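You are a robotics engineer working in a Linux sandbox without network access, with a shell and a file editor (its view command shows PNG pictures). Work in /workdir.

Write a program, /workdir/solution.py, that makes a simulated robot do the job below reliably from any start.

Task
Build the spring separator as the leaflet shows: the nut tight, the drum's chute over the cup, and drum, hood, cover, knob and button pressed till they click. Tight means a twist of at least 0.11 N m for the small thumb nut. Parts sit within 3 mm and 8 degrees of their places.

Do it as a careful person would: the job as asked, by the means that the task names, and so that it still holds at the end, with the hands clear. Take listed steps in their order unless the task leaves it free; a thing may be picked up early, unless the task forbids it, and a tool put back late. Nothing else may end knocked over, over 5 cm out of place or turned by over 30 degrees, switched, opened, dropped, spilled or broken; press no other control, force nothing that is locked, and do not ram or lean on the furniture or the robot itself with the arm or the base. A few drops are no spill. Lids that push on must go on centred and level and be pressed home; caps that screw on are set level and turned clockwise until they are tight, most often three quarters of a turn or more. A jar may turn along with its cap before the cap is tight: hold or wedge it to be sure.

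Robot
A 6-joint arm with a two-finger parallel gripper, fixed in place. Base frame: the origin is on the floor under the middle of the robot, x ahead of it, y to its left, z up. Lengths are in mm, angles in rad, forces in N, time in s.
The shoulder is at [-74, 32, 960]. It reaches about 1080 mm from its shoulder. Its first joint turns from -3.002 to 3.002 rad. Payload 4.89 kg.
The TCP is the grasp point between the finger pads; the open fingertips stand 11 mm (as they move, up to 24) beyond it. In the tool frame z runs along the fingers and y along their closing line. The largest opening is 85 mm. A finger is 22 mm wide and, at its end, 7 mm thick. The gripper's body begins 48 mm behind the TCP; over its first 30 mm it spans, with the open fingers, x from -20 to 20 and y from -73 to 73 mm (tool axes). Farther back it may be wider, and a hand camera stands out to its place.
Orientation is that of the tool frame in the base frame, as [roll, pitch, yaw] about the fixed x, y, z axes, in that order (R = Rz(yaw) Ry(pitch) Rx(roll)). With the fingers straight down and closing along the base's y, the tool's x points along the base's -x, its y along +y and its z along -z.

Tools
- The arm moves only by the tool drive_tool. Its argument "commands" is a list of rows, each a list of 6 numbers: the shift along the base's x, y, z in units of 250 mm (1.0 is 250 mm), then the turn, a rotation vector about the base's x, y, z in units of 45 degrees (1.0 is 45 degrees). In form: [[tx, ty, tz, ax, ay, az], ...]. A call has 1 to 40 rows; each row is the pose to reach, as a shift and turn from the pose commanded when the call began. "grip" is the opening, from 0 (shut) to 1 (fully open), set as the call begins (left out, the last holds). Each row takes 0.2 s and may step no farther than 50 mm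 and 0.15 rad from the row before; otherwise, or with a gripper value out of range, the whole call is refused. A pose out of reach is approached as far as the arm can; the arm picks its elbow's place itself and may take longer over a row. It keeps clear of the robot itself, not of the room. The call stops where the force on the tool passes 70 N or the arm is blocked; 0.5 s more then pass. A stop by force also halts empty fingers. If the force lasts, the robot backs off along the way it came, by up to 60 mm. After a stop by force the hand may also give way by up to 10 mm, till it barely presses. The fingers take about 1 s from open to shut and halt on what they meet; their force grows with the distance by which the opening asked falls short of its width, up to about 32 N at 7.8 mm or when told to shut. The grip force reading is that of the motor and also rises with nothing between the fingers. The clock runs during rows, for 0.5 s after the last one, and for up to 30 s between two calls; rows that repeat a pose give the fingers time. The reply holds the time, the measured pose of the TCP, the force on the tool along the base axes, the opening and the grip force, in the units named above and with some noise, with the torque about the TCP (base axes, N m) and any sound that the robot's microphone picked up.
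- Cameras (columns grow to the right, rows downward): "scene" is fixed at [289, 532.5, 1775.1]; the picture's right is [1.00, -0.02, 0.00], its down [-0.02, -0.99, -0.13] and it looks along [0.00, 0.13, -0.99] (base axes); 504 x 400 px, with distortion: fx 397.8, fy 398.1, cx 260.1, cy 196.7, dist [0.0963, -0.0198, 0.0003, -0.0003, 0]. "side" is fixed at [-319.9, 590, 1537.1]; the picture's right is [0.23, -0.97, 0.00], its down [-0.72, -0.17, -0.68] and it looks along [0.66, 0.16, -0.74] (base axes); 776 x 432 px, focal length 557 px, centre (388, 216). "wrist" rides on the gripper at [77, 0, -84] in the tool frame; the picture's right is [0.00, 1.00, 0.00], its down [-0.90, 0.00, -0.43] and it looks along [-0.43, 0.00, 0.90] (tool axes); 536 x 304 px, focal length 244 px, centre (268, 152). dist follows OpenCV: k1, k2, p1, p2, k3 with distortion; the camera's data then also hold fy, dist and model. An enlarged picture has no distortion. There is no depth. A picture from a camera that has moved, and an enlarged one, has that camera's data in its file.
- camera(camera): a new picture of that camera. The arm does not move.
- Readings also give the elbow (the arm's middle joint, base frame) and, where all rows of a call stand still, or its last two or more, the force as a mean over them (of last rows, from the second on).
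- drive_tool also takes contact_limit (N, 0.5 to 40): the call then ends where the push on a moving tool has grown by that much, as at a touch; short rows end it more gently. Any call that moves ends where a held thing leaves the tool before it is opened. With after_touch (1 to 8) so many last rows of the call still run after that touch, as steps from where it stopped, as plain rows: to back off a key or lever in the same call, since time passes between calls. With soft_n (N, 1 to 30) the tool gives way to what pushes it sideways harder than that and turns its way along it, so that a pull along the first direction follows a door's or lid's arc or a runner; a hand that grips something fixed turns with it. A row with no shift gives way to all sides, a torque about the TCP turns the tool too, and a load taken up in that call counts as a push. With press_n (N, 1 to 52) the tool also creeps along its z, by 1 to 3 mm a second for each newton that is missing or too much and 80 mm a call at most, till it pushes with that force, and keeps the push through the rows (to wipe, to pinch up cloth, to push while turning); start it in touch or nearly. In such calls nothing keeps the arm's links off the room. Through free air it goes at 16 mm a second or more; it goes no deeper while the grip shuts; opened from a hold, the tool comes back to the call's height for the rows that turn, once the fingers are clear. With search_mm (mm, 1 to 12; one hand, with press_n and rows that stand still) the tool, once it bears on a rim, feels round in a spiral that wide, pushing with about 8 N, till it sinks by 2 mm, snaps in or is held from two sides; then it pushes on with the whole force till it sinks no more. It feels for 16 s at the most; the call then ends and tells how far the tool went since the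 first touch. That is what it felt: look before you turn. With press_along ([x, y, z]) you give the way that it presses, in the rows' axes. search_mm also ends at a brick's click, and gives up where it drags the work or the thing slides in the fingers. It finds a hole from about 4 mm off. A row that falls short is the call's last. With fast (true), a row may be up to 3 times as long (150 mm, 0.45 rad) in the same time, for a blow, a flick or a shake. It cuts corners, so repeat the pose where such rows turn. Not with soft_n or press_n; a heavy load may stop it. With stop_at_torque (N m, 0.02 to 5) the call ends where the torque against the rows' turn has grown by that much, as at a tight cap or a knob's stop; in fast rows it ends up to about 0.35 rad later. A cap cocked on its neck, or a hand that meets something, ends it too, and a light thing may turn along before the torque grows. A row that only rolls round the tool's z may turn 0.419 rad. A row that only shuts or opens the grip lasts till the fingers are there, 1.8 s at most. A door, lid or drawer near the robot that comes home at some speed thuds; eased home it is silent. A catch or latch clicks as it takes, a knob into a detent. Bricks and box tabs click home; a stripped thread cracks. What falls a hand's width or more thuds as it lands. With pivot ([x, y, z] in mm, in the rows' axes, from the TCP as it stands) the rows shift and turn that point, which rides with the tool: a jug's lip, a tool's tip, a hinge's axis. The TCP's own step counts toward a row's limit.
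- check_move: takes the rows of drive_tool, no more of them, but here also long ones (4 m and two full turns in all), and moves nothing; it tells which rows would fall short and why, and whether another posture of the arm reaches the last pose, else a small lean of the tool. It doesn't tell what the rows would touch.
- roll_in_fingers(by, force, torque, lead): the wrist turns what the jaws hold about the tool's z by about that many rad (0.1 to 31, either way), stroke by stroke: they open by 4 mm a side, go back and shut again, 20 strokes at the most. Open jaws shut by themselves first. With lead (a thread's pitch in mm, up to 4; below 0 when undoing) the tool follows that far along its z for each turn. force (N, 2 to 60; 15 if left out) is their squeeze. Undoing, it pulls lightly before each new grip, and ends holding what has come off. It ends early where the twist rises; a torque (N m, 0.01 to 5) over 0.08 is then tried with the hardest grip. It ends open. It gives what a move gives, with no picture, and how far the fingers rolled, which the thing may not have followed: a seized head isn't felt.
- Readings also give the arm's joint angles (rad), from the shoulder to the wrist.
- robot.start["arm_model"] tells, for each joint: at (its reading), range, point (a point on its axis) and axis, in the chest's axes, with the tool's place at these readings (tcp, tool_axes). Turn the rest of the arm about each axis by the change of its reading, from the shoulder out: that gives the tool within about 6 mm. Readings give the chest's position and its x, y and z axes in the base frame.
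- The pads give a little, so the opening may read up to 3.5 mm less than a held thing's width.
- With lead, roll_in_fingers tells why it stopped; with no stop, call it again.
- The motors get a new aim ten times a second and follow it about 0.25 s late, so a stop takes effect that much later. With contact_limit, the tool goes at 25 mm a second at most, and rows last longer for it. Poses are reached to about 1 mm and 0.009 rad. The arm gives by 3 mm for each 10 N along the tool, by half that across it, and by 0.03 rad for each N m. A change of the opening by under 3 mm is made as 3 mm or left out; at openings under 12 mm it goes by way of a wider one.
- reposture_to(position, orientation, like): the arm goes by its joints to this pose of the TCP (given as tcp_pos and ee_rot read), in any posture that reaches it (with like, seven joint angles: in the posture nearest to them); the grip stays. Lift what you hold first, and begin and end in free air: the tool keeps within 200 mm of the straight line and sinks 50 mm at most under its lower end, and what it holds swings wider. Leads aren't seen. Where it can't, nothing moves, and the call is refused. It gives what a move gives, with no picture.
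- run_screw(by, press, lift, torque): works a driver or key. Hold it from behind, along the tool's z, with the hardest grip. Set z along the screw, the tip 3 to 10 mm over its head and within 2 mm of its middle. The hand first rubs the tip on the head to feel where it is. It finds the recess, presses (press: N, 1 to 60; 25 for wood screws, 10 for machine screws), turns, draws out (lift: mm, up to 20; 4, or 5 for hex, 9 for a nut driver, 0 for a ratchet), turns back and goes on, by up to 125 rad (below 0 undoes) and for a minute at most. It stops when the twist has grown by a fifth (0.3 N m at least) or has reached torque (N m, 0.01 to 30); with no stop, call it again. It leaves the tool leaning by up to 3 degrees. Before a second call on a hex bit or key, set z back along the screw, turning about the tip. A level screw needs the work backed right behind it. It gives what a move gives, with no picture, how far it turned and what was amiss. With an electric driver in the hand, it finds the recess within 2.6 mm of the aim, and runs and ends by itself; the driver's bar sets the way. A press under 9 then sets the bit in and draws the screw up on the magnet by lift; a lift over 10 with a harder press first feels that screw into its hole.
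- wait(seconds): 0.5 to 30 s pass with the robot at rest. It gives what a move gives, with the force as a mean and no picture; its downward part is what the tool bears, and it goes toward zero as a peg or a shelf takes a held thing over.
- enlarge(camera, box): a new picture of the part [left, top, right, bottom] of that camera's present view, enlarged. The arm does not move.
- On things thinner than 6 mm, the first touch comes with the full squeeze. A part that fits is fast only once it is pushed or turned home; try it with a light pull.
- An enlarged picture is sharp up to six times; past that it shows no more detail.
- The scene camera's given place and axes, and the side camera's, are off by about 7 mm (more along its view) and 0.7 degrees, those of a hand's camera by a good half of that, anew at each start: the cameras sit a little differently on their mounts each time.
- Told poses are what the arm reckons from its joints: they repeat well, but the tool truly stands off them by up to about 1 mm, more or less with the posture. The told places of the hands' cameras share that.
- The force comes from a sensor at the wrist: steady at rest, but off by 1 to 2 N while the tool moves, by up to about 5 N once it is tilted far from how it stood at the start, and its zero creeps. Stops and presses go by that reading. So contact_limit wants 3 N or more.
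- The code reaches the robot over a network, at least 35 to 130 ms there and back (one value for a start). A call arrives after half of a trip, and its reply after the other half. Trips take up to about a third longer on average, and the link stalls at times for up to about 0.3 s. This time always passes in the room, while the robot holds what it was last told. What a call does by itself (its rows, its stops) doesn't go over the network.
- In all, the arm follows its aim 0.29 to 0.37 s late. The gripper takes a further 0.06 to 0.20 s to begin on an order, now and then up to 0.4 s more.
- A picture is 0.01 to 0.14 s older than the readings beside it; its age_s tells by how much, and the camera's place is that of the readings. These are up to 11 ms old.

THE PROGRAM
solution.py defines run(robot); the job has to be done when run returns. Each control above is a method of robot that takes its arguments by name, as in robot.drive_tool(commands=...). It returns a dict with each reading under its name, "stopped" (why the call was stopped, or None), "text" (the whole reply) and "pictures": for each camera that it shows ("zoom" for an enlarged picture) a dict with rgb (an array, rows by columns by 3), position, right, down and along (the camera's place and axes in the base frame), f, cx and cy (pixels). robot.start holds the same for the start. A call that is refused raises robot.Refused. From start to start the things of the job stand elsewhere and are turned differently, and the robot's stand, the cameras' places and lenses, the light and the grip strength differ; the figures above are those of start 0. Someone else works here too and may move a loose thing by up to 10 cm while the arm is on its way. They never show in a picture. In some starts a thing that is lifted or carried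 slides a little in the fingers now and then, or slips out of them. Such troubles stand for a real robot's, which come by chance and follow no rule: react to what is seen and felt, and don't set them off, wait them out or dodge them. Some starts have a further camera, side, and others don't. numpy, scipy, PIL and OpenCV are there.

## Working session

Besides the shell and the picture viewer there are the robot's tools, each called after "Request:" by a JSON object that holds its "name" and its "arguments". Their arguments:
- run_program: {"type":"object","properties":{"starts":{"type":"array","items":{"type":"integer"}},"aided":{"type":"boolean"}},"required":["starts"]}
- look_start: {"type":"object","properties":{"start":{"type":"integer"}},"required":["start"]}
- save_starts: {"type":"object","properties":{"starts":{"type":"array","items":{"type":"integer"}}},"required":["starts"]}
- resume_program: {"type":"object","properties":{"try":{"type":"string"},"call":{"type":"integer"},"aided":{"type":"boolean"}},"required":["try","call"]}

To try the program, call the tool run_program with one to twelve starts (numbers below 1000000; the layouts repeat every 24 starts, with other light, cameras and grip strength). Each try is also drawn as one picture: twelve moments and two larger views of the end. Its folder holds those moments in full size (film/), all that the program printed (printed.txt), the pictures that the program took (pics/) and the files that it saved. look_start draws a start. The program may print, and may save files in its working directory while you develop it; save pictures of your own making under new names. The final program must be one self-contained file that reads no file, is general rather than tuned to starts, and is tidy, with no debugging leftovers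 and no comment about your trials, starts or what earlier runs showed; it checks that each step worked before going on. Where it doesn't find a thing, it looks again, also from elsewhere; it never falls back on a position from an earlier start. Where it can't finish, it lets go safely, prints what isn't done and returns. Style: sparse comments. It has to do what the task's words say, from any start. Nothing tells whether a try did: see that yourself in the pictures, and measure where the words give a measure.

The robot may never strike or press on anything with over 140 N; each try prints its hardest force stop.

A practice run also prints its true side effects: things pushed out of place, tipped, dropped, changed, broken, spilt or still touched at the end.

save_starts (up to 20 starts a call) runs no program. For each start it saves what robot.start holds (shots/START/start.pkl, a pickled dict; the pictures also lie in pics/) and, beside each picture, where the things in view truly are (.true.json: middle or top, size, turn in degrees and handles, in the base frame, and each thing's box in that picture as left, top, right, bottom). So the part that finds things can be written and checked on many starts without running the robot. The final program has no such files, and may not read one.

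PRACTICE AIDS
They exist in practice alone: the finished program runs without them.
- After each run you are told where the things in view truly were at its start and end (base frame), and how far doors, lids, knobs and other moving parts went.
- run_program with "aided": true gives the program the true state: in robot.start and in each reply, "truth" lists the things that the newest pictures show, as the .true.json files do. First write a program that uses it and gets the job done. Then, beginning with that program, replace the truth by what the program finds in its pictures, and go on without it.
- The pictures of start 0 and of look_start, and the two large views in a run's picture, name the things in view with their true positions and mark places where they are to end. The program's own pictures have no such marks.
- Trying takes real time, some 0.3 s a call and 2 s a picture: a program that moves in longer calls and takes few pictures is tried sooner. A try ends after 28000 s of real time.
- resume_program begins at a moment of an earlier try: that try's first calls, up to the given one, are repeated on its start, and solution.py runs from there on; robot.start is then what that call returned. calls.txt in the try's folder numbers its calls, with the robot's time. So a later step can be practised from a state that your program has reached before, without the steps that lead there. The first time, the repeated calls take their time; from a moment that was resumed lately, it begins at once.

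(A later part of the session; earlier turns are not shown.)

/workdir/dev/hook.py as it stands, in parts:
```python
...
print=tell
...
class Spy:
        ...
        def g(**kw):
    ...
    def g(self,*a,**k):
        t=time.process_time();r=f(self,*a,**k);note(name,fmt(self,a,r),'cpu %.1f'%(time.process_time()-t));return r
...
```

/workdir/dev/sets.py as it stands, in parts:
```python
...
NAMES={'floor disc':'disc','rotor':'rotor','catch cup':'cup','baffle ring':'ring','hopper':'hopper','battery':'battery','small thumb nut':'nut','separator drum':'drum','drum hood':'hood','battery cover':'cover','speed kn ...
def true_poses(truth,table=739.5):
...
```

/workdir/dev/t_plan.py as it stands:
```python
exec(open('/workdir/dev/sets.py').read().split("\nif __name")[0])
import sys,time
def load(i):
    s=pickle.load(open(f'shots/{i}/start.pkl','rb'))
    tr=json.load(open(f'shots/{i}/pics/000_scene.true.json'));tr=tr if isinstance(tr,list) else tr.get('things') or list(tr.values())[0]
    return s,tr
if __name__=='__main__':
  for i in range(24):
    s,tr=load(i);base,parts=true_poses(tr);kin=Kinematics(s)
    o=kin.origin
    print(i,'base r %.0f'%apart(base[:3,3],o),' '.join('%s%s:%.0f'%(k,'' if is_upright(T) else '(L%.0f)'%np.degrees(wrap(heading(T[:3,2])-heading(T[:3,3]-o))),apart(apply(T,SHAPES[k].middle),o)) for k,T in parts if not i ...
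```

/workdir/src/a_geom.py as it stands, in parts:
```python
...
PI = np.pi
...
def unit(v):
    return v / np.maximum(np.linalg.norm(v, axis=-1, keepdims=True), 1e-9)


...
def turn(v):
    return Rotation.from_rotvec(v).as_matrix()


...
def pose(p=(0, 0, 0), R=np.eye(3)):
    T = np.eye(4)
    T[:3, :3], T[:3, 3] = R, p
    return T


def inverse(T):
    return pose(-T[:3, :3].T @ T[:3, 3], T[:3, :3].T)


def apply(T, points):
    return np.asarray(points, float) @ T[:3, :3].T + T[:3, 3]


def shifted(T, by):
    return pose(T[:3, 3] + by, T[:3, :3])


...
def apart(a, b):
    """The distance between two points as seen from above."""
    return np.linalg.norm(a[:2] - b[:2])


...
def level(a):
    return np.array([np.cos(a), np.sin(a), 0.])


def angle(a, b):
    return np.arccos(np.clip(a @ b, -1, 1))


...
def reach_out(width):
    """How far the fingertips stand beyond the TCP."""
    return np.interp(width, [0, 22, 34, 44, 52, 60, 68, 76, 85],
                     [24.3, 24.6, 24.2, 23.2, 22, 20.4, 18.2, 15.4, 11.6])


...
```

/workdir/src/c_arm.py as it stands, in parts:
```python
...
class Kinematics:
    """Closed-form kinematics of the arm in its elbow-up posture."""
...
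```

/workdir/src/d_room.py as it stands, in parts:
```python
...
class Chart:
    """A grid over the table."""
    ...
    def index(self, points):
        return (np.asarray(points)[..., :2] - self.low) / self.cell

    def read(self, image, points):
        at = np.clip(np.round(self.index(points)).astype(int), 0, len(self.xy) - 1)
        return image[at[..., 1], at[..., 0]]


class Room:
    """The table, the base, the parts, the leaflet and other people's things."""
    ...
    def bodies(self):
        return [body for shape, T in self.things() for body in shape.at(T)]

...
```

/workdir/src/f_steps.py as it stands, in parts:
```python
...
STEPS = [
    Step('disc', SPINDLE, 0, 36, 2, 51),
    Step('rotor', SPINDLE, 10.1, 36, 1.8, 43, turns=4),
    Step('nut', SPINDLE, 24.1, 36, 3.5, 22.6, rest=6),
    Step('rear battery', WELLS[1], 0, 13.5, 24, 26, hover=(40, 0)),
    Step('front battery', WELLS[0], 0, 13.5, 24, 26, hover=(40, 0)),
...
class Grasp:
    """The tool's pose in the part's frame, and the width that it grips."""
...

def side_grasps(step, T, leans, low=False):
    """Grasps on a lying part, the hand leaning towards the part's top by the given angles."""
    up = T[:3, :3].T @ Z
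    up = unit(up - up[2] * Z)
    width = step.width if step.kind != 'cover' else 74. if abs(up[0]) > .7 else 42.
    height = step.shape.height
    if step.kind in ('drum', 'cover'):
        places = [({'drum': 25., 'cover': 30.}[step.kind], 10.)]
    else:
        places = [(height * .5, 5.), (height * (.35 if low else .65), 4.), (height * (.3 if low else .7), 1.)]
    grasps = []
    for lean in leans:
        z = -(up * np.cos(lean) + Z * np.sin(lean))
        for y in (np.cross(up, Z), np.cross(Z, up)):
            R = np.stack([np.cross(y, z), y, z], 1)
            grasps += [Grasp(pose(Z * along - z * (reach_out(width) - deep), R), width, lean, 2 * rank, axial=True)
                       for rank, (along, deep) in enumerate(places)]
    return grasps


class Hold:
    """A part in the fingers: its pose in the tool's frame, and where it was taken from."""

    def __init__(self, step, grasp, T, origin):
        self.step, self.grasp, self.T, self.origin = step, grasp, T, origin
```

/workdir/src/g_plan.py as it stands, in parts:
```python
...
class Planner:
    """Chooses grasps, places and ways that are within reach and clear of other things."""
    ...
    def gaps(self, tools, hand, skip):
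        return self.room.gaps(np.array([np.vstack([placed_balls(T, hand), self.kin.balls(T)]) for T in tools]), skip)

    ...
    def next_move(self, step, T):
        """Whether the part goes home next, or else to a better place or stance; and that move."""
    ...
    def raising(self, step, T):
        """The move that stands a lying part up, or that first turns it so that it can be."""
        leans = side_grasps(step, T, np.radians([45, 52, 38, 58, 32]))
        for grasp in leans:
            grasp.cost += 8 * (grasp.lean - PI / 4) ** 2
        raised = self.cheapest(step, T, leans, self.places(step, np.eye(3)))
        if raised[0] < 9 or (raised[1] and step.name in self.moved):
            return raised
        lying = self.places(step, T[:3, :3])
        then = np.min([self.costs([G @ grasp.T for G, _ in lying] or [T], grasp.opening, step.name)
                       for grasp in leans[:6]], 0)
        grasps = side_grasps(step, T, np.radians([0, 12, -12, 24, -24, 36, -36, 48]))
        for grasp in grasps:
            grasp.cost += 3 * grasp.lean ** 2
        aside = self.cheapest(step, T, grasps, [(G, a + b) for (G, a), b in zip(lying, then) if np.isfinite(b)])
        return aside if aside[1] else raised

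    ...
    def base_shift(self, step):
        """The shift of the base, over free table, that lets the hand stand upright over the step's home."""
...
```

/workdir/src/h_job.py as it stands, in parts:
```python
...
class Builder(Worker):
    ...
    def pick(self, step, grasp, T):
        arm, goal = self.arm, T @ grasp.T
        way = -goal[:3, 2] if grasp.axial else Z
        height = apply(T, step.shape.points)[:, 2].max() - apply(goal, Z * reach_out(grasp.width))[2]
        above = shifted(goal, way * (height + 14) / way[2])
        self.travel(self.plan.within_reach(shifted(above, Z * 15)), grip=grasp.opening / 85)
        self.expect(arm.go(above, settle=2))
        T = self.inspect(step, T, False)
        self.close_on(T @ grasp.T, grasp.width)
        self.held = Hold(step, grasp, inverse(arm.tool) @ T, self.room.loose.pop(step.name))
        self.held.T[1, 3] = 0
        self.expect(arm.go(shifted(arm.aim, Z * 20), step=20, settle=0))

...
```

```bash
cd /workdir && python - <<'EOF'
import re
p='src/f_steps.py';s=open(p).read()
old=s[s.index("def side_grasps"):s.index("class Hold:")]
new='''def upward(T):
    """The way up in a lying part's frame, square to its axis."""
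    return unit(T[2, :3] * [1, 1, 0])


def side_grasps(step, T, leans, low=False):
    """Grasps on a lying part, the hand leaning towards the part's top by the given angles."""
    up, height = upward(T), step.shape.height
    width = step.width if step.kind != 'cover' else 74. if abs(up[0]) > .7 else 42.
    if step.kind in ('drum', 'cover'):
        places = [({'drum': 25., 'cover': 30.}[step.kind], 10.)]
    else:
        places = [(height * .5, 5.), (height * (.35 if low else .65), 4.), (height * (.3 if low else .7), 1.)]
    grasps = []
    for lean in leans:
        z = -(up * np.cos(lean) + Z * np.sin(lean))
        for y in (np.cross(up, Z), np.cross(Z, up)):
            R = np.stack([np.cross(y, z), y, z], 1)
            grasps += [Grasp(pose(Z * along - z * (reach_out(width) - deep), R), width, lean, 2 * rank, axial=True)
                       for rank, (along, deep) in enumerate(places)]
    return grasps


def end_grasps(step, T, leans):
    """Grasps on both ends of a lying part, the hand leaning sideways by the given angles."""
    if step.kind not in ('battery', 'cover', 'cup', 'drum'):
        return []
    up, width = upward(T), step.shape.height
    top = Z * width / 2 + up * (step.shape.bodies[-1 if step.kind == 'drum' else 0] @ up).max()
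    ways = [(-(up * np.cos(lean) + np.cross(up, Z) * np.sin(lean)), y, lean) for lean in leans for y in (Z, -Z)]
    return [Grasp(pose(top - z * (reach_out(width) - 15), np.stack([np.cross(y, z), y, z], 1)), width, lean, 2, True)
            for z, y, lean in ways]


'''
s=s.replace(old,new);open(p,'w').write(s)
p='src/g_plan.py';s=open(p).read()
s=s.replace('''        grasps = side_grasps(step, T, np.radians([0, 12, -12, 24, -24, 36, -36, 48]))
''','''        tilts = np.radians([0, 12, -12, 24, -24, 36, -36, 48, -48])
        grasps = side_grasps(step, T, tilts) + end_grasps(step, T, tilts)
''');open(p,'w').write(s)
p='src/h_job.py';s=open(p).read()
s=s.replace("self.held.T[1, 3] = 0\n","self.held.T[1, 3] = inverse(grasp.T)[1, 3]\n");open(p,'w').write(s)
EOF
cat > dev/t_plan2.py <<'EOF'
exec(open('/workdir/dev/t_plan.py').read().split("\nif __name")[0])
from multiprocessing import Pool
def lean(T): return round(float(np.degrees(angle(T[:3,2],-Z))))
def setup(i):
    s,tr=load(i);base,parts=true_poses(tr);kin=Kinematics(s)
    room=Room();room.base=base;room.table=739.5
    bn=['rear battery','front battery']
    room.loose={(bn.pop(0) if k=='battery' else k):T for k,T in parts}
    ch=room.chart=Chart(base[:3,3],450,2.5)
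    taken=np.zeros(ch.xy.shape[:2],bool)
    for t in tr:
        if t['name'] not in NAMES and t['name']!='separator base' and 'leaflet' not in t['name']:
            taken|=np.linalg.norm(ch.xy-t['centre'][:2],axis=2)<max(t['size'][:2])/2
    room.clutter=cv2.distanceTransform(np.uint8(~taken),cv2.DIST_L2,5).clip(0,999)*2.5
    room.leaflet=np.full(taken.shape,999.)
    return room,Planner(kin,room)
def chain(room,plan,step):
    out=[]
    for _ in range(5):
        T=room.loose[step.name]
        home,(c,g,st,goal)=plan.next_move(step,T)
        if g is None: return out+['NONE'],False
        out.append('%s%.0f(w%.0f l%d/%d)'%('H' if home else 's',c,g.width,lean(st@g.T),lean(goal@g.T)))
        if home: return out,True
        room.loose[step.name]=goal;plan.moved.add(step.name)
    return out,False
def job(i):
    room,plan=setup(i);rng=np.random.default_rng(i);lines=[];n=bad=0
    for step in STEPS:
        if step.kind=='nut' and (sh:=plan.base_shift(step)) is not None: room.base=shifted(room.base,sh)
        T0=room.loose[step.name]
        for k in range(NT):
            T=T0
            if k:
                m=apply(T0,step.shape.middle);d=level(rng.uniform(0,2*PI))*rng.uniform(40,100)
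                T=pose(m+d,turn(Z*rng.uniform(-.6,.6)))@pose(-m)@T0
                p=apply(T,step.shape.points)
                if min(room.gaps(np.c_[p[:,:2],np.full(len(p),745.),np.zeros(len(p))][None],step.name)[1:])[0]<10: continue
            room.loose[step.name]=T;plan.moved=set()
            out,ok=chain(room,plan,step);n+=1;bad+=not ok
            if not ok or (k==0 and (len(out)>1 or float(out[0][1:].split('(')[0])>7)): lines.append('  %d %s k%d r%.0f %s'%(i,step.name,k,apart(apply(T,step.shape.middle),plan.kin.origin),' '.join(out)))
        room.loose.pop(step.name);room.built[step.name]=step.home
    return lines,n,bad
NT=int(sys.argv[1])
if __name__=='__main__':
    with Pool() as P: R=P.map(job,range(24))
    for l,_,_ in R: print('\n'.join(l))
    print(sum(r[1] for r in R),sum(r[2] for r in R))
EOF
nproc; time OMP_NUM_THREADS=1 python dev/t_plan2.py 8
```

```text
2
  0 cover k0 r971 s4(w74 l24/24) s1(w74 l45/45) H1(w42 l0/0)
  0 drum k0 r823 s1(w59 l0/0) s1(w59 l45/45) H1(w59 l0/0)
  1 rear battery k0 r993 s5(w26 l24/24) H2(w26 l8/8)
  1 rear battery k2 r1069 NONE
  1 rear battery k7 r1072 NONE
  1 cover k0 r981 s3(w74 l24/24) s1(w74 l45/45) H2(w42 l0/0)
  1 cover k2 r989 NONE
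  1 cover k3 r953 NONE
  1 cover k5 r942 NONE
  1 drum k0 r889 s1(w59 l45/45) H1(w59 l0/0)
  2 front battery k4 r666 NONE
  2 front battery k6 r672 NONE
  2 knob k6 r672 NONE
  2 cover k0 r750 s3(w74 l32/58) H1(w42 l0/0)
  2 drum k0 r816 s1(w59 l0/0) s1(w59 l45/45) H1(w59 l0/0)
  3 cover k0 r875 s2(w74 l12/12) s1(w74 l45/45) H1(w42 l0/0)
  3 drum k0 r801 s1(w59 l0/0) s1(w59 l38/52) H1(w59 l0/0)
  4 knob k2 r775 NONE
  4 knob k5 r769 NONE
  4 cover k0 r943 s3(w74 l12/12) s1(w74 l45/45) H1(w42 l0/0)
  4 drum k0 r894 s3(w59 l0/0) s1(w59 l45/45) H1(w59 l0/0)
  5 cover k0 r853 s1(w74 l45/45) H1(w42 l0/0)
  5 drum k0 r808 s1(w59 l45/45) H1(w59 l0/0)
  6 button k4 r818 NONE
  6 cover k0 r820 s1(w74 l12/12) s1(w74 l45/45) H1(w42 l0/0)
  6 drum k0 r809 s1(w59 l0/0) s1(w59 l45/45) H1(w59 l0/0)
  7 cover k0 r988 s1(w74 l45/45) H1(w42 l0/0)
  7 cover k2 r1068 NONE
  7 drum k0 r893 s1(w59 l12/12) s1(w59 l45/45) H1(w59 l8/8)
  8 cover k0 r875 s2(w74 l38/52) H1(w42 l0/0)
  9 cover k0 r981 s1(w74 l45/45) H1(w42 l0/0)
  9 drum k0 r841 s1(w59 l45/45) H1(w59 l0/0)
  10 front battery k2 r717 NONE
  10 knob k5 r828 NONE
  10 cover k0 r831 s1(w74 l0/0) s1(w74 l38/52) H1(w42 l0/0)
  10 drum k0 r803 s1(w59 l45/45) H1(w59 l0/0)
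  11 rotor k5 r872 NONE
  11 nut k0 r968 s3(w23 l16/16) H2(w23 l0/0)
  11 nut k3 r1068 NONE
  11 cover k0 r809 s2(w74 l0/0) s1(w74 l45/45) H1(w42 l0/0)
  11 drum k0 r812 s1(w59 l45/45) H1(w59 l0/0)
  12 cover k0 r924 s7(w54 l24/24) s1(w74 l45/45) H1(w42 l0/0)
  12 drum k0 r931 s3(w72 l12/12) s1(w59 l45/45) H1(w59 l0/0)
  13 cover k0 r999 s2(w74 l36/36) s1(w74 l38/52) H1(w42 l0/0)
  13 cover k2 r1087 NONE
  13 drum k0 r793 s1(w59 l45/45) H1(w59 l0/0)
  14 knob k5 r612 NONE
  14 cover k0 r598 s2(w74 l38/52) H1(w42 l0/0)
  14 drum k0 r898 s1(w59 l45/45) H1(w59 l0/0)
  15 cover k0 r756 s1(w74 l45/45) H1(w42 l0/0)
  15 drum k0 r844 s2(w59 l38/52) H1(w59 l0/0)
  16 cover k0 r793 s1(w74 l12/12) s1(w74 l45/45) H1(w42 l0/0)
  16 drum k0 r745 s1(w59 l0/0) s1(w59 l45/45) H1(w59 l0/0)
  17 cover k0 r813 s2(w74 l12/12) s2(w74 l45/45) H1(w42 l0/0)
  18 rotor k0 r579 H8(w43 l0/0)
  18 cover k0 r541 s2(w74 l38/52) H1(w42 l0/0)
  18 drum k0 r813 s2(w59 l38/52) H1(w59 l0/0)
  19 cover k0 r883 s2(w74 l0/0) s1(w74 l45/45) H1(w42 l0/0)
  19 drum k0 r772 s1(w59 l38/52) H1(w59 l0/0)
  20 cover k0 r909 s3(w74 l32/58) H1(w42 l0/0)
  20 drum k0 r814 s1(w59 l0/0) s1(w59 l45/45) H1(w59 l0/0)
  20 hopper k0 r997 s5(w50 l24/24) H1(w50 l0/0)
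  20 hopper k3 r1076 NONE
  20 hopper k4 r1091 NONE
  21 nut k2 r755 NONE
  21 cover k0 r975 s4(w54 l24/24) s1(w74 l45/45) H1(w42 l0/0)
  21 drum k0 r866 s1(w59 l0/0) s1(w59 l45/45) H1(w59 l0/0)
  22 cover k0 r852 s2(w74 l0/0) s1(w74 l38/52) H1(w42 l0/0)
  22 drum k0 r868 s3(w59 l32/58) H1(w59 l0/0)
  23 rotor k6 r981 NONE
  23 rear battery k3 r951 NONE
  23 button k3 r691 NONE
  23 cover k0 r941 s2(w74 l32/58) H1(w42 l0/0)
  23 drum k0 r873 s1(w59 l0/0) s1(w59 l38/52) H1(w59 l0/0)
1898 24
real	3m39.658s
user	7m4.591s
sys	0m0.191s
```

```bash
cd /workdir && sed -n 205,245p runs/016_start18/log.txt | cut -c1-200 | grep -v "look_around .* fit"; echo; sed -n 86,122p runs/016_start20/log.txt | cut -c1-200| grep -v "look_around .* fit"; echo;  sed -n 378,402p runs/016_start23/log.txt | cut -c1-200| grep -v "look_around .* fit"; echo; sed -n 320,352p runs/016_start16/log.txt | cut -c1-200| grep -v "look_around .* fit"; for s in 18 20 23 16; do grep -A14 "^survey" runs/016_start$s/log.txt | head -14 | grep "knob\|nut\|cover\|cup"; echo; done
```

```text
  #158 drive t=356 14 {'grip': 1.0} [707.8, 597.3, 840.6] F [0.5, 0.1, 0.3] M [-0.02, 0.05, -0.01] w 85.1 0.1
  @159 inspect knob fit 0.86 [700.78 580.36 739.65] yaw 0.0 tilt 0.0
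  @159 inspect knob fit 0.86 [700.79 580.36 739.64] yaw 0.0 tilt 0.0
  @159 inspect knob support 0.91 [700.79 580.36 739.64] yaw 0.0 tilt 0.0
next_move ('knob', True, 1.3, 22, 'lean', 0, 0, 'q6', array([-0.64,  0.12]), array([415.76, 509.22])) cpu 0.1
  #160 drive t=357 2 {'grip': 0.44} [700.7, 580.9, 810.5] F [0.3, 0.2, 0.2] M [-0.02, 0.05, -0.02] w 36.7 0.0
  #161 drive t=359 3 {} [700.7, 581.0, 796.1] F [0.4, 0.1, 0.2] M [0.0, 0.04, 0.0] w 36.7 0.0
  @162 inspect knob fit 0.00 [702.83 578.15 739.65] yaw -110.0 tilt 0.0
TROUBLE 162 knob the knob is not where it should be
  #163 drive t=360 4 {} [700.5, 580.6, 866.4] F [-0.2, -0.1, -0.7] M [0.01, -0.04, -0.04] w 36.7 0.0
  #164 drive t=362 5 {'grip': 1.0} [707.0, 586.0, 968.8] F [0.2, -0.2, -0.5] M [0.03, 0.03, -0.01] w 85.1 0.2
look_around True cpu 3.6
next_move ('knob', False, 4.6, 22, 'lean', 38, 52, 'q6', array([-0.17, -0.5 ]), array([188.88, 614.03])) cpu 0.6
  #169 drive t=369 7 {'grip': 1.0} [734.1, 587.9, 836.8] F [1.0, -0.3, 1.1] M [-0.06, 0.17, 0.05] w 85.1 0.1
  @170 inspect knob fit 0.87 [764.77 618.04 739.53] yaw 0.0 tilt 0.0
  @170 inspect knob fit 0.87 [764.77 618.04 739.53] yaw 0.0 tilt 0.0
  @170 inspect knob support 0.92 [764.77 618.04 739.53] yaw 0.0 tilt 0.0
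next_move ('knob', True, 3.1, 22, 'lean', 16, 16, 'q6', array([-0.67, -0.06]), array([415.76, 509.22])) cpu 0.1
  #171 drive t=371 6 {'grip': 0.44} [763.5, 614.3, 810.0] F [0.5, -0.2, 0.3] M [0.01, 0.06, 0.02] w 37.6 0.0
  #172 drive t=372 3 {} [763.8, 614.2, 794.4] F [0.8, -0.2, 0.4] M [0.0, 0.09, 0.03] w 37.6 0.0
  @173 inspect knob fit 0.93 [763.7 618.3 739.5] yaw -110.0 tilt 0.0
  @173 inspect knob support 0.96 [763.7 618.3 739.5] yaw -110.0 tilt 0.0

  @67 inspect nut fit 1.00 [354.51 837.93 739.12] yaw 0.0 tilt 0.0
  @67 inspect nut fit 1.00 [354.51 837.93 739.12] yaw 0.0 tilt 0.0
  @67 inspect nut support 1.00 [354.51 837.93 739.12] yaw 0.0 tilt 0.0
next_move ('nut', True, 3.1, 22.6, 'lean', 0, 0, 'q6', array([-0.49,  0.46]), array([242.9 , 750.11])) cpu 0.1
  #68 drive t=119 2 {'grip': 0.44} [354.1, 838.2, 807.0] F [0.2, 0.8, 0.2] M [-0.1, 0.04, -0.01] w 37.6 0.0
  #69 drive t=121 3 {} [354.2, 838.1, 791.8] F [-0.6, 0.2, 0.6] M [-0.02, -0.09, 0.0] w 37.6 0.1
  @70 inspect nut fit 0.00 [356.71 842.09 739.13] yaw -90.0 tilt 0.0
TROUBLE 70 nut the nut is not where it should be
  #71 drive t=122 4 {} [354.6, 838.6, 861.3] F [0.0, 0.3, -0.8] M [-0.03, 0.01, -0.02] w 37.6 0.0
  #72 drive t=124 4 {'grip': 1.0} [351.8, 829.2, 969.4] F [-0.5, -0.1, 0.1] M [0.02, -0.05, 0.0] w 85.2 0.1
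look_around True cpu 3.9
next_move ('nut', False, 3.9, 22.6, 'lean', 16, 16, 'q6', array([-0.26, -0.78]), array([ 64.89, 704.97])) cpu 0.2
  #77 drive t=130 6 {'grip': 1.0} [337.4, 923.0, 836.3] F [-0.2, -0.5, -0.5] M [0.1, -0.05, 0.01] w 85.2 0.0
  @78 inspect nut fit 0.99 [338.78 931.75 738.7 ] yaw 0.0 tilt 0.0
  @78 inspect nut fit 0.99 [338.79 931.77 738.68] yaw 0.0 tilt 0.0
  @78 inspect nut support 0.99 [338.79 931.77 738.68] yaw 0.0 tilt 0.0
next_move ('nut', False, 4.1, 22.6, 'lean', 16, 16, 'q6', array([-0.26, -0.78]), array([ 64.89, 704.97])) cpu 0.3
  #79 drive t=132 3 {'grip': 0.44} [338.4, 927.7, 805.2] F [-0.5, 0.3, -0.1] M [0.0, -0.06, 0.02] w 38.0 0.0

  #262 drive t=517 1 {'grip': 1.0} [499.8, 640.1, 798.6] F [-2.2, 0.1, 0.4] M [0.02, -0.21, -0.21] w 85.3 0.0
  #263 drive t=518 5 {} [548.5, 598.8, 848.4] F [-1.8, 0.3, -0.1] M [0.04, -0.12, -0.19] w 85.3 0.0
next_move ('cover', True, 1.1, 42, 'lean', 0, 0, 'q6', array([-0.07, -0.53]), array([333.14, 762.85])) cpu 0.1
  #264 drive t=522 15 {'grip': 1.0} [504.1, 654.6, 898.8] F [-0.5, -0.1, -0.4] M [0.05, -0.06, -0.03] w 85.3 0.0
  @265 inspect cover fit 0.02 [502.15 636.5  739.34] yaw 141.6 tilt 0.0
  @265 inspect cover fit 0.02 [502.15 636.5  739.34] yaw 141.6 tilt 0.0
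TROUBLE 265 cover the cover is not where it should be
  #266 drive t=524 4 {} [504.4, 654.7, 968.2] F [0.1, -0.5, -0.5] M [0.08, 0.02, -0.03] w 85.3 0.0
  #267 drive t=526 2 {'grip': 1.0} [504.0, 655.7, 969.4] F [-0.3, -0.6, -0.2] M [0.12, -0.03, -0.04] w 85.3 0.1
look_around True cpu 10.8
next_move ('cover', False, 5.7, 74.0, 'lean', 38, 52, 'q6', array([-1.39, -1.38]), array([455.05, 703.42])) cpu 0.2
  #272 drive t=540 14 {'grip': 1.0} [404.4, 714.8, 855.4] F [-0.1, -1.4, -1.6] M [0.06, -0.11, 0.09] w 85.3 0.1
  @273 inspect cover fit 0.83 [486.59 651.39 761.04] yaw 141.8 tilt 90.0
  @273 inspect cover fit 0.83 [486.59 651.39 761.04] yaw 141.8 tilt 90.0
  @273 inspect cover support 0.92 [486.59 651.39 761.04] yaw 141.8 tilt 90.0
next_move ('cover', False, 5.7, 74.0, 'lean', 38, 52, 'q6', array([-1.39, -1.38]), array([455.05, 703.42])) cpu 0.2
  #274 drive t=543 3 {'grip': 1.0} [433.2, 693.4, 823.9] F [-0.1, -1.5, -1.8] M [0.08, -0.11, 0.1] w 85.3 0.0

  #240 drive t=487 5 {'grip': 1.0} [372.6, -475.8, 864.7] F [-0.2, -0.1, 0.5] M [0.02, -0.05, -0.02] w 84.7 0.1
  @241 inspect cup fit 0.99 [ 361.37 -469.06  737.36] yaw 0.0 tilt 0.0
  @241 inspect cup fit 0.99 [ 361.38 -469.07  737.37] yaw 0.0 tilt 0.0
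  @241 inspect cup support 0.99 [ 361.38 -469.07  737.37] yaw 0.0 tilt 0.0
next_move ('cup', True, 1.4, 44, 'lean', 0, 0, 'q6', array([-0.72, -1.28]), array([ 527.08, -477.28])) cpu 0.1
  #242 drive t=488 3 {'grip': 0.69} [361.7, -469.2, 826.1] F [-0.8, 0.1, 0.4] M [0.02, -0.12, -0.02] w 58.7 0.0
  #243 drive t=490 3 {} [361.5, -468.9, 810.3] F [-0.5, -0.4, 0.3] M [0.07, -0.06, -0.01] w 58.7 0.1
  @244 inspect cup fit 0.98 [ 361.68 -469.29  737.65] yaw 150.0 tilt 0.0
  @244 inspect cup support 0.99 [ 361.68 -469.29  737.65] yaw 150.0 tilt 0.0
  #245 drive t=492 6 {'contact_limit': 7} [361.7, -469.7, 775.9] F [-0.4, -0.1, -0.1] M [0.02, -0.07, -0.01] w 58.7 0.1
  #246 drive t=494 1 {'grip': 0.0} [361.7, -469.7, 775.9] F [-0.8, 0.1, -0.1] M [0.0, -0.12, -0.01] w 0.0 32.6
  #247 drive t=496 1 {'grip': 0.69} [361.7, -469.7, 775.9] F [-0.3, 0.0, -0.1] M [0.01, -0.05, -0.01] w 59.3 0.1
  #248 drive t=497 2 {} [361.6, -469.0, 810.4] F [-0.5, -0.1, -0.3] M [0.01, -0.07, -0.03] w 59.3 0.0
TROUBLE 248 cup the fingers missed
  #249 drive t=499 4 {} [361.5, -469.0, 880.9] F [-0.5, 0.2, 0.2] M [-0.04, -0.09, -0.03] w 59.3 0.0
next_move ('cup', True, 1.4, 44, 'lean', 0, 0, 'q6', array([-0.37, -1.28]), array([ 527.08, -477.28])) cpu 0.1
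  #250 drive t=500 4 {'grip': 1.0} [371.1, -480.8, 865.3] F [-1.0, -0.1, -0.1] M [0.03, -0.13, -0.02] w 85.1 0.0
  @251 inspect cup fit 0.00 [ 378.42 -446.85  759.83] yaw -77.9 tilt 90.0
  @251 inspect cup fit 0.00 [ 378.42 -446.85  759.83] yaw -77.9 tilt 90.0
TROUBLE 251 cup the cup is not where it should be
  #252 drive t=502 4 {} [371.0, -480.3, 935.3] F [-0.4, 0.2, -0.5] M [-0.01, -0.06, -0.04] w 85.1 0.0
  #253 drive t=503 2 {'grip': 1.0} [370.0, -481.4, 967.1] F [-0.2, 0.0, -0.3] M [0.01, -0.02, -0.04] w 85.1 0.1
look_around True cpu 1.0
next_move ('cup', True, 1.3, 44, 'lean', 0, 0, 'q6', array([-0.37, -1.28]), array([ 527.08, -477.28])) cpu 0.1
  #258 drive t=507 5 {'grip': 1.0} [277.4, -496.6, 865.2] F [-0.3, 0.2, 0.5] M [-0.03, -0.05, -0.01] w 85.1 0.1
  @259 inspect cup fit 0.99 [ 271.28 -484.18  737.52] yaw 0.0 tilt 0.0
  @259 inspect cup fit 0.99 [ 271.28 -484.18  737.52] yaw 0.0 tilt 0.0
  @259 inspect cup support 0.99 [ 271.28 -484.18  737.52] yaw 0.0 tilt 0.0
next_move ('cup', True, 1.3, 44, 'lean', 0, 0, 'q6', array([-0.37, -1.28]), array([ 527.08, -477.28])) cpu 0.1
   nut [599.35 583.65 739.43] yaw 0.0 tilt 0.0
   knob [702.35 583.43 739.43] yaw 0.0 tilt 0.0
   cover [496.   319.11 760.43] yaw 122.7 tilt 90.0
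   cup [596.33 499.17 738.93] yaw 0.0 tilt 0.0

   nut [354.32 837.47 738.72] yaw 0.0 tilt 0.0
   knob [552.14 689.58 738.72] yaw 0.0 tilt 0.0
   cover [521.73 790.45 759.72] yaw 167.2 tilt 90.0
   cup [550.25 601.34 738.22] yaw 0.0 tilt 0.0

   nut [491.48 675.77 739.51] yaw 0.0 tilt 0.0
   knob [284.84 633.14 739.51] yaw 0.0 tilt 0.0
   cover [424.57 895.53 760.51] yaw -90.9 tilt 90.0
   cup [382.36 625.73 739.01] yaw 0.0 tilt 0.0

   nut [ 211.88 -518.49  737.41] yaw 0.0 tilt 0.0
   knob [ 673.79 -513.13  737.41] yaw 0.0 tilt 0.0
   cover [ 556.29 -584.73  758.41] yaw -34.7 tilt 90.0
   cup [ 359.65 -468.27  736.91] yaw 0.0 tilt 0.0
```

```bash
cd /workdir && sed -n 325,385p runs/016_start23/log.txt | cut -c1-220; sed -n 400,450p runs/016_start23/log.txt | cut -c1-220; cat dev/show.py
```

```text
  @227 inspect knob fit 0.85 [284.6  634.04 739.68] yaw 0.0 tilt 0.0
  @227 inspect knob support 0.92 [284.6  634.04 739.68] yaw 0.0 tilt 0.0
next_move ('knob', True, 1.5, 22, 'lean', 0, 0, 'q6', array([-0.54, -0.39]), array([334.42, 702.56])) cpu 0.1
  #228 drive t=474 2 {'grip': 0.44} [284.8, 634.1, 811.7] F [-0.5, -0.3, 0.1] M [0.08, -0.06, -0.02] w 36.8 0.0
  #229 drive t=475 3 {} [285.0, 634.1, 796.4] F [-0.7, 0.0, -0.4] M [0.02, -0.11, -0.02] w 36.8 0.0
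  @230 inspect knob fit 0.81 [284.69 633.88 739.77] yaw -90.0 tilt 0.0
  @230 inspect knob support 0.85 [284.69 633.88 739.77] yaw -90.0 tilt 0.0
  #231 drive t=477 5 {'contact_limit': 7} [284.9, 634.3, 768.4] F [-0.3, -0.3, 0.0] M [0.07, -0.03, -0.02] w 36.8 0.1
  #232 drive t=478 1 {'grip': 0.0} [284.9, 634.3, 768.5] F [-0.4, -0.5, -0.1] M [0.09, -0.05, -0.01] w 21.6 33.2
  #233 drive t=479 1 {} [284.8, 633.7, 788.3] F [-0.1, -0.4, -0.4] M [0.08, 0.01, -0.05] w 21.6 32.8
  #234 drive t=481 7 {} [347.0, 690.1, 871.6] F [-0.7, -1.3, -0.3] M [0.22, -0.09, -0.02] w 21.6 32.7
  @235 check_base base support 0.97 [255.08 743.39 739.56] yaw 0.8 tilt 0.0
  #236 drive t=483 2 {} [346.9, 690.0, 849.1] F [-0.6, -0.7, 0.3] M [0.13, -0.07, -0.01] w 21.6 32.6
  @237 check_hold knob support 0.97 [346.59 690.26 820.41] yaw -99.2 tilt 0.3
hold knob True shift [-0.07  0.08  0.  ] turn [-0.01  0.06  0.  ]
  @238 check_base base support 0.98 [255.12 743.57 739.75] yaw 0.9 tilt 0.0
  #240 drive t=484 1 {} [334.3, 702.8, 834.0] F [-0.4, 0.1, -0.4] M [0.03, -0.06, -0.01] w 21.6 32.4
  #241 drive t=485 2 {} [334.4, 702.7, 827.8] F [-0.2, -0.2, 0.3] M [0.06, -0.01, -0.02] w 21.6 32.9
  #242 drive t=486 3 {} [334.4, 703.0, 823.8] F [-0.2, 0.1, 0.3] M [0.0, 0.01, -0.03] w 21.6 33.7
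  #243 drive t=488 7 {'contact_limit': 5} [334.3, 702.8, 811.9] F [0.0, -0.5, 1.0] M [0.05, 0.01, -0.03] w 21.6 33.3 stopped in row 7: the force on the tool changed by as much as was asked; the commanded pose now lies on
  @244 check_base base support 0.99 [255.09 743.52 739.87] yaw 0.9 tilt 0.0
lower ('knob', True, array([0.24, 1.79])) cpu 0.1
  #245 drive t=490 6 {'press_n': 16, 'press_along': [0.0, 0.0, -1.0]} [334.1, 702.7, 810.6] F [-2.7, -5.2, 16.0] M [-0.09, 0.07, -0.03] w 21.6 33.0 heard: snap
  #246 drive t=491 2 {'press_n': 2, 'press_along': [0.0, 0.0, -1.0]} [334.1, 702.7, 810.7] F [-0.1, -0.4, 3.3] M [-0.01, 0.05, -0.03] w 21.6 32.3
  #247 drive t=492 1 {'grip': 0.34} [334.2, 702.5, 809.6] F [-0.6, 0.2, 0.2] M [0.0, -0.06, -0.01] w 29.5 0.0
  #248 drive t=493 2 {} [334.4, 702.4, 842.8] F [0.0, -0.1, -0.3] M [0.03, 0.0, -0.04] w 29.5 0.1
  @249 check_base base support 1.00 [255.04 743.43 739.84] yaw 0.9 tilt 0.0
  @250 check_base knob support 0.83 [334.04 702.57 781.75] yaw -99.1 tilt 0.1
finish ('knob', True, array([-0.09, -0.09,  0.3 ]), 'heard: snap') cpu 0.1
next_move ('cover', False, 2.8, 74.0, 'lean', 38, 52, 'q6', array([-0.52,  1.08]), array([495.05, 643.42])) cpu 0.4
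  #251 drive t=497 10 {'grip': 1.0} [423.3, 816.1, 873.3] F [-0.3, 0.2, -0.7] M [0.09, 0.0, -0.07] w 85.3 0.0
  @252 inspect cover fit 0.73 [424.62 895.24 760.33] yaw -91.1 tilt 90.0
  @252 inspect cover fit 0.73 [424.62 895.24 760.33] yaw -91.1 tilt 90.0
  @252 inspect cover support 0.99 [424.62 895.24 760.33] yaw -91.1 tilt 90.0
next_move ('cover', False, 2.9, 74.0, 'lean', 38, 52, 'q6', array([-0.51,  1.08]), array([495.05, 643.42])) cpu 0.4
  #253 drive t=500 3 {'grip': 1.0} [423.2, 828.4, 822.6] F [-0.9, 0.0, 0.0] M [0.04, -0.09, -0.13] w 85.3 0.2
  #254 drive t=502 3 {} [423.2, 828.2, 808.5] F [-0.8, 0.5, -0.3] M [0.03, -0.07, -0.14] w 85.3 0.0
  @255 inspect cover fit 0.92 [424.68 895.57 760.44] yaw -91.1 tilt 90.0
  @255 inspect cover support 0.96 [424.68 895.57 760.44] yaw -91.1 tilt 90.0
  #256 drive t=505 8 {'contact_limit': 7} [423.7, 862.4, 765.7] F [-0.9, 0.3, -0.6] M [0.07, -0.09, -0.15] w 85.3 0.0
  #257 drive t=507 1 {'grip': 0.0} [423.7, 862.3, 766.0] F [-0.7, 0.1, -0.6] M [0.11, -0.05, -0.12] w 73.6 31.9
  #258 drive t=508 1 {} [423.7, 862.3, 785.0] F [-1.2, 0.0, -1.7] M [0.16, -0.09, -0.17] w 73.6 31.8
  #259 drive t=513 24 {} [499.8, 639.9, 808.2] F [-1.7, 0.0, -0.2] M [0.04, -0.14, -0.19] w 73.6 32.8
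  @260 check_hold cover support 0.21 [495.66 643.47 774.53] yaw 140.3 tilt 0.2
  @260 check_hold cover support 0.47 [492.87 646.56 780.05] yaw 140.8 tilt 1.3
  @260 check_hold cover support 0.42 [492.84 646.41 774.31] yaw 140.8 tilt 6.4
  @260 check_hold cover support 0.37 [486.77 650.9  775.63] yaw 140.8 tilt 5.4
  @260 check_hold cover support 0.50 [493.03 646.3  771.18] yaw 141.0 tilt 9.9
  @260 check_hold cover support 0.37 [483.59 653.69 775.91] yaw 140.8 tilt 10.5
  @260 check_hold cover support 0.30 [500.01 640.04 778.56] yaw 140.4 tilt 20.4
  @260 check_hold cover support 0.50 [489.32 648.99 769.8 ] yaw 141.1 tilt 18.2
hold cover False shift [0. 0. 0.] turn [0. 0. 0.]
  #261 drive t=515 22 {'contact_limit': 3.5} [499.8, 640.2, 798.6] F [-1.9, 0.4, 0.9] M [0.05, -0.23, -0.21] w 73.6 32.1 stopped in row 7: the force on the tool changed by as much as was asked; the commanded pose now lie
  #262 drive t=517 1 {'grip': 1.0} [499.8, 640.1, 798.6] F [-2.2, 0.1, 0.4] M [0.02, -0.21, -0.21] w 85.3 0.0
  #263 drive t=518 5 {} [548.5, 598.8, 848.4] F [-1.8, 0.3, -0.1] M [0.04, -0.12, -0.19] w 85.3 0.0
next_move ('cover', True, 1.1, 42, 'lean', 0, 0, 'q6', array([-0.07, -0.53]), array([333.14, 762.85])) cpu 0.1
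  #264 drive t=522 15 {'grip': 1.0} [504.1, 654.6, 898.8] F [-0.5, -0.1, -0.4] M [0.05, -0.06, -0.03] w 85.3 0.0
  @265 inspect cover fit 0.02 [502.15 636.5  739.34] yaw 141.6 tilt 0.0
  @265 inspect cover fit 0.02 [502.15 636.5  739.34] yaw 141.6 tilt 0.0
TROUBLE 265 cover the cover is not where it should be
  #266 drive t=524 4 {} [504.4, 654.7, 968.2] F [0.1, -0.5, -0.5] M [0.08, 0.02, -0.03] w 85.3 0.0
  @273 inspect cover support 0.92 [486.59 651.39 761.04] yaw 141.8 tilt 90.0
next_move ('cover', False, 5.7, 74.0, 'lean', 38, 52, 'q6', array([-1.39, -1.38]), array([455.05, 703.42])) cpu 0.2
  #274 drive t=543 3 {'grip': 1.0} [433.2, 693.4, 823.9] F [-0.1, -1.5, -1.8] M [0.08, -0.11, 0.1] w 85.3 0.0
  #275 drive t=545 3 {} [433.6, 692.5, 809.3] F [-0.2, -1.2, -1.4] M [0.06, -0.09, 0.07] w 85.3 0.1
  @276 inspect cover fit 0.86 [486.47 651.67 761.04] yaw 141.9 tilt 90.0
  @276 inspect cover support 0.86 [486.47 651.67 761.04] yaw 141.9 tilt 90.0
  #277 drive t=548 8 {'contact_limit': 7} [459.9, 672.5, 766.0] F [-0.5, -1.1, -1.7] M [0.05, -0.14, 0.1] w 85.3 0.0
  #278 drive t=550 1 {'grip': 0.0} [459.8, 672.6, 766.2] F [-0.6, -1.1, -1.6] M [0.04, -0.15, 0.1] w 73.6 31.9
  #279 drive t=551 1 {} [459.9, 672.4, 786.2] F [-0.1, -1.0, -2.7] M [0.0, -0.16, 0.05] w 73.6 32.8
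  #280 drive t=556 20 {} [457.6, 699.2, 808.4] F [-1.9, -0.2, -0.5] M [0.09, -0.13, -0.26] w 73.6 32.1
  @281 check_hold cover support 1.00 [455.1  703.47 774.02] yaw 120.1 tilt 0.2
hold cover True shift [0.79 0.04 0.08] turn [-0.06 -0.37  0.01]
  #282 drive t=557 2 {} [457.5, 699.2, 779.9] F [-1.6, -0.2, -0.2] M [0.07, -0.12, -0.25] w 73.6 32.5
  #283 drive t=558 7 {'contact_limit': 3.5} [457.6, 699.5, 774.3] F [-1.1, -0.1, 0.7] M [0.07, -0.09, -0.19] w 73.6 32.9 stopped in row 6: the force on the tool changed by as much as was asked; the commanded pose now lie
  #284 drive t=560 1 {'grip': 1.0} [457.5, 699.6, 774.4] F [-1.0, -0.2, 0.1] M [0.08, -0.07, -0.18] w 85.3 0.1
  #285 drive t=561 4 {} [487.7, 647.3, 822.5] F [-1.5, 0.3, -0.4] M [0.06, -0.07, -0.21] w 85.3 0.0
next_move ('cover', True, 1.1, 42, 'lean', 0, 0, 'q6', array([ 0.37, -0.53]), array([333.14, 762.85])) cpu 0.1
  #286 drive t=565 17 {'grip': 1.0} [467.5, 711.6, 898.3] F [-0.3, -0.6, 0.0] M [0.13, -0.02, -0.04] w 85.3 0.0
  @287 inspect cover fit 0.99 [454.47 703.83 739.8 ] yaw 120.0 tilt 0.0
  @287 inspect cover fit 0.99 [454.47 703.83 739.8 ] yaw 120.0 tilt 0.0
  @287 inspect cover support 0.99 [454.47 703.83 739.8 ] yaw 120.0 tilt 0.0
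next_move ('cover', True, 1.1, 42, 'lean', 0, 0, 'q6', array([ 0.37, -0.53]), array([333.14, 762.85])) cpu 0.1
  #288 drive t=568 3 {'grip': 0.67} [455.0, 703.6, 846.4] F [-0.2, -0.8, 0.9] M [0.13, -0.01, -0.02] w 57.3 0.0
  #289 drive t=569 3 {} [454.0, 704.3, 831.4] F [-0.3, -0.2, 0.8] M [0.08, -0.02, -0.01] w 57.3 0.1
  @290 inspect cover fit 0.95 [454.47 703.88 739.95] yaw 120.0 tilt 0.0
  @290 inspect cover support 0.95 [454.47 703.88 739.95] yaw 120.0 tilt 0.0
  #291 drive t=572 7 {'contact_limit': 7} [454.1, 704.2, 789.4] F [-0.2, -0.5, 0.7] M [0.1, 0.0, 0.0] w 57.3 0.1
  #292 drive t=574 1 {'grip': 0.0} [454.1, 703.8, 789.4] F [-0.1, -0.2, 0.6] M [0.05, -0.01, -0.02] w 41.6 32.1
  #293 drive t=575 1 {} [454.2, 703.7, 809.4] F [0.1, -0.2, -0.6] M [0.07, 0.02, -0.04] w 41.6 31.6
  #294 drive t=578 12 {} [333.0, 774.5, 911.2] F [0.0, 0.0, -0.3] M [0.04, 0.02, -0.03] w 41.6 32.0
  @295 check_hold cover support 0.99 [332.48 775.42 861.57] yaw -179.2 tilt 0.6
hold cover True shift [0.3  0.01 0.02] turn [ 0.01 -0.08  0.01]
  @296 check_base base support 0.96 [255.11 743.06 739.56] yaw 0.8 tilt 0.0
  #298 drive t=579 1 {} [333.4, 762.1, 894.4] F [-0.4, -0.3, -0.3] M [0.07, -0.04, -0.03] w 41.6 32.2
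  #299 drive t=580 2 {} [333.2, 762.2, 888.8] F [-0.5, -0.2, 0.0] M [0.06, -0.06, -0.02] w 41.6 32.6
  #300 drive t=581 3 {} [333.2, 762.4, 884.4] F [-0.1, -0.4, 0.0] M [0.1, -0.01, -0.01] w 41.6 31.9
  #301 drive t=585 20 {'contact_limit': 5} [333.6, 762.7, 845.4] F [-0.2, 0.0, 0.5] M [0.03, 0.04, -0.03] w 41.6 31.8 stopped in row 16: the force on the tool changed by as much as was asked; the commanded pose now lies 
  @302 check_base base support 0.93 [255.06 742.97 740.22] yaw 0.9 tilt 0.0
  #303 drive t=589 2 {'press_n': 8, 'press_along': [0.0, 0.0, -1.0], 'search_mm': 2.5} [333.7, 761.7, 833.0] F [-0.4, -0.6, 1.9] M [0.09, -0.03, -0.03] w 41.6 32.4 the tool went since the first touch: [0.2, -1.2, -12.5] 
  #304 drive t=590 2 {'press_n': 2, 'press_along': [0.0, 0.0, -1.0]} [333.7, 761.7, 833.0] F [-0.4, -0.6, 1.2] M [0.08, -0.02, -0.03] w 41.6 31.8
  #305 drive t=592 3 {'contact_limit': 5} [333.7, 761.8, 833.0] F [-0.4, -0.2, 1.2] M [0.1, -0.06, -0.04] w 41.6 32.1 stopped in row 3: the force on the tool changed by as much as was asked; the commanded pose now lies o
  @306 check_base base support 0.99 [255.07 743.06 740.4 ] yaw 0.8 tilt 0.0
lower ('cover', True, array([0.68, 2.36])) cpu 0.1
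  #307 drive t=594 6 {'press_n': 16, 'press_along': [0.0, 0.0, -1.0]} [333.8, 762.1, 832.7] F [-2.2, -2.8, 15.3] M [-0.06, 0.03, -0.03] w 41.6 32.5
  #308 drive t=594 2 {'press_n': 2, 'press_along': [0.0, 0.0, -1.0]} [333.7, 762.2, 833.0] F [-0.9, -1.0, 3.0] M [0.06, -0.04, -0.04] w 41.6 32.4
  #309 drive t=596 1 {'grip': 0.58} [333.6, 762.1, 831.8] F [-0.3, -0.2, 0.5] M [0.06, -0.04, -0.02] w 49.6 0.0
  #310 drive t=597 3 {} [333.6, 762.1, 878.6] F [-0.5, -0.1, -0.4] M [0.05, -0.06, -0.03] w 49.6 0.1
  #311 drive t=598 1 {'grip': 0.16} [333.6, 762.1, 878.8] F [-0.5, -0.3, -0.7] M [0.09, -0.06, -0.03] w 14.4 0.1
  #312 drive t=600 4 {} [333.6, 762.1, 867.2] F [-0.5, -0.1, 0.3] M [0.04, -0.06, -0.03] w 14.4 0.0
  #313 drive t=601 5 {'contact_limit': 5} [333.9, 762.2, 862.0] F [-0.5, -0.8, 1.2] M [0.16, -0.08, -0.03] w 14.4 0.1 stopped in row 4: the force on the tool changed by as much as was asked; the commanded pose now lies o
  #314 drive t=604 6 {'press_n': 25, 'press_along': [0.0, 0.0, -1.0]} [333.4, 762.2, 860.5] F [-2.5, -4.1, 24.5] M [-0.05, 0.09, -0.04] w 12.0 7.0 heard: snap
exec(open('/workdir/dev/lib.py').read())
import functools
@functools.cache
def load(run): return {d['n']:d for d in pickle.load(open(f'/workdir/runs/{run}/LOG.pkl','rb'))}
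def show(items,cols=3,s=1,plain=False):
    ims=[]
    for run,n in items:
        d=load(run)[n];v=mkview(d)
        best={f[0]:f for f in sorted(d['fits'],key=lambda f:f[3])}
        ims.append(draw(v,[] if plain else [(BASE if k=='base' else SHAPES[k],f[1],f[2]) for k,f in best.items() if k!='?'],s,f"{run[-7:]} {n} {d['who'][-1]} "+' '.join('%.2f'%f[3] for f in best.values())))
    cv2.imwrite('/workdir/pics/v.png',mont(ims,cols))
if __name__=='__main__':
    a=sys.argv[1:];s=2 if 'x' in a else 1;items=[]
    for w in a:
        if '_' in w: run=w
        elif w.isdigit(): items.append((run,int(w)))
    show(items,3 if s==1 else 2,s,'p' in a)
```

```bash
cd /workdir && python dev/show.py 016_start23 255 260 265 281 x p
```

```text
(no output)
```

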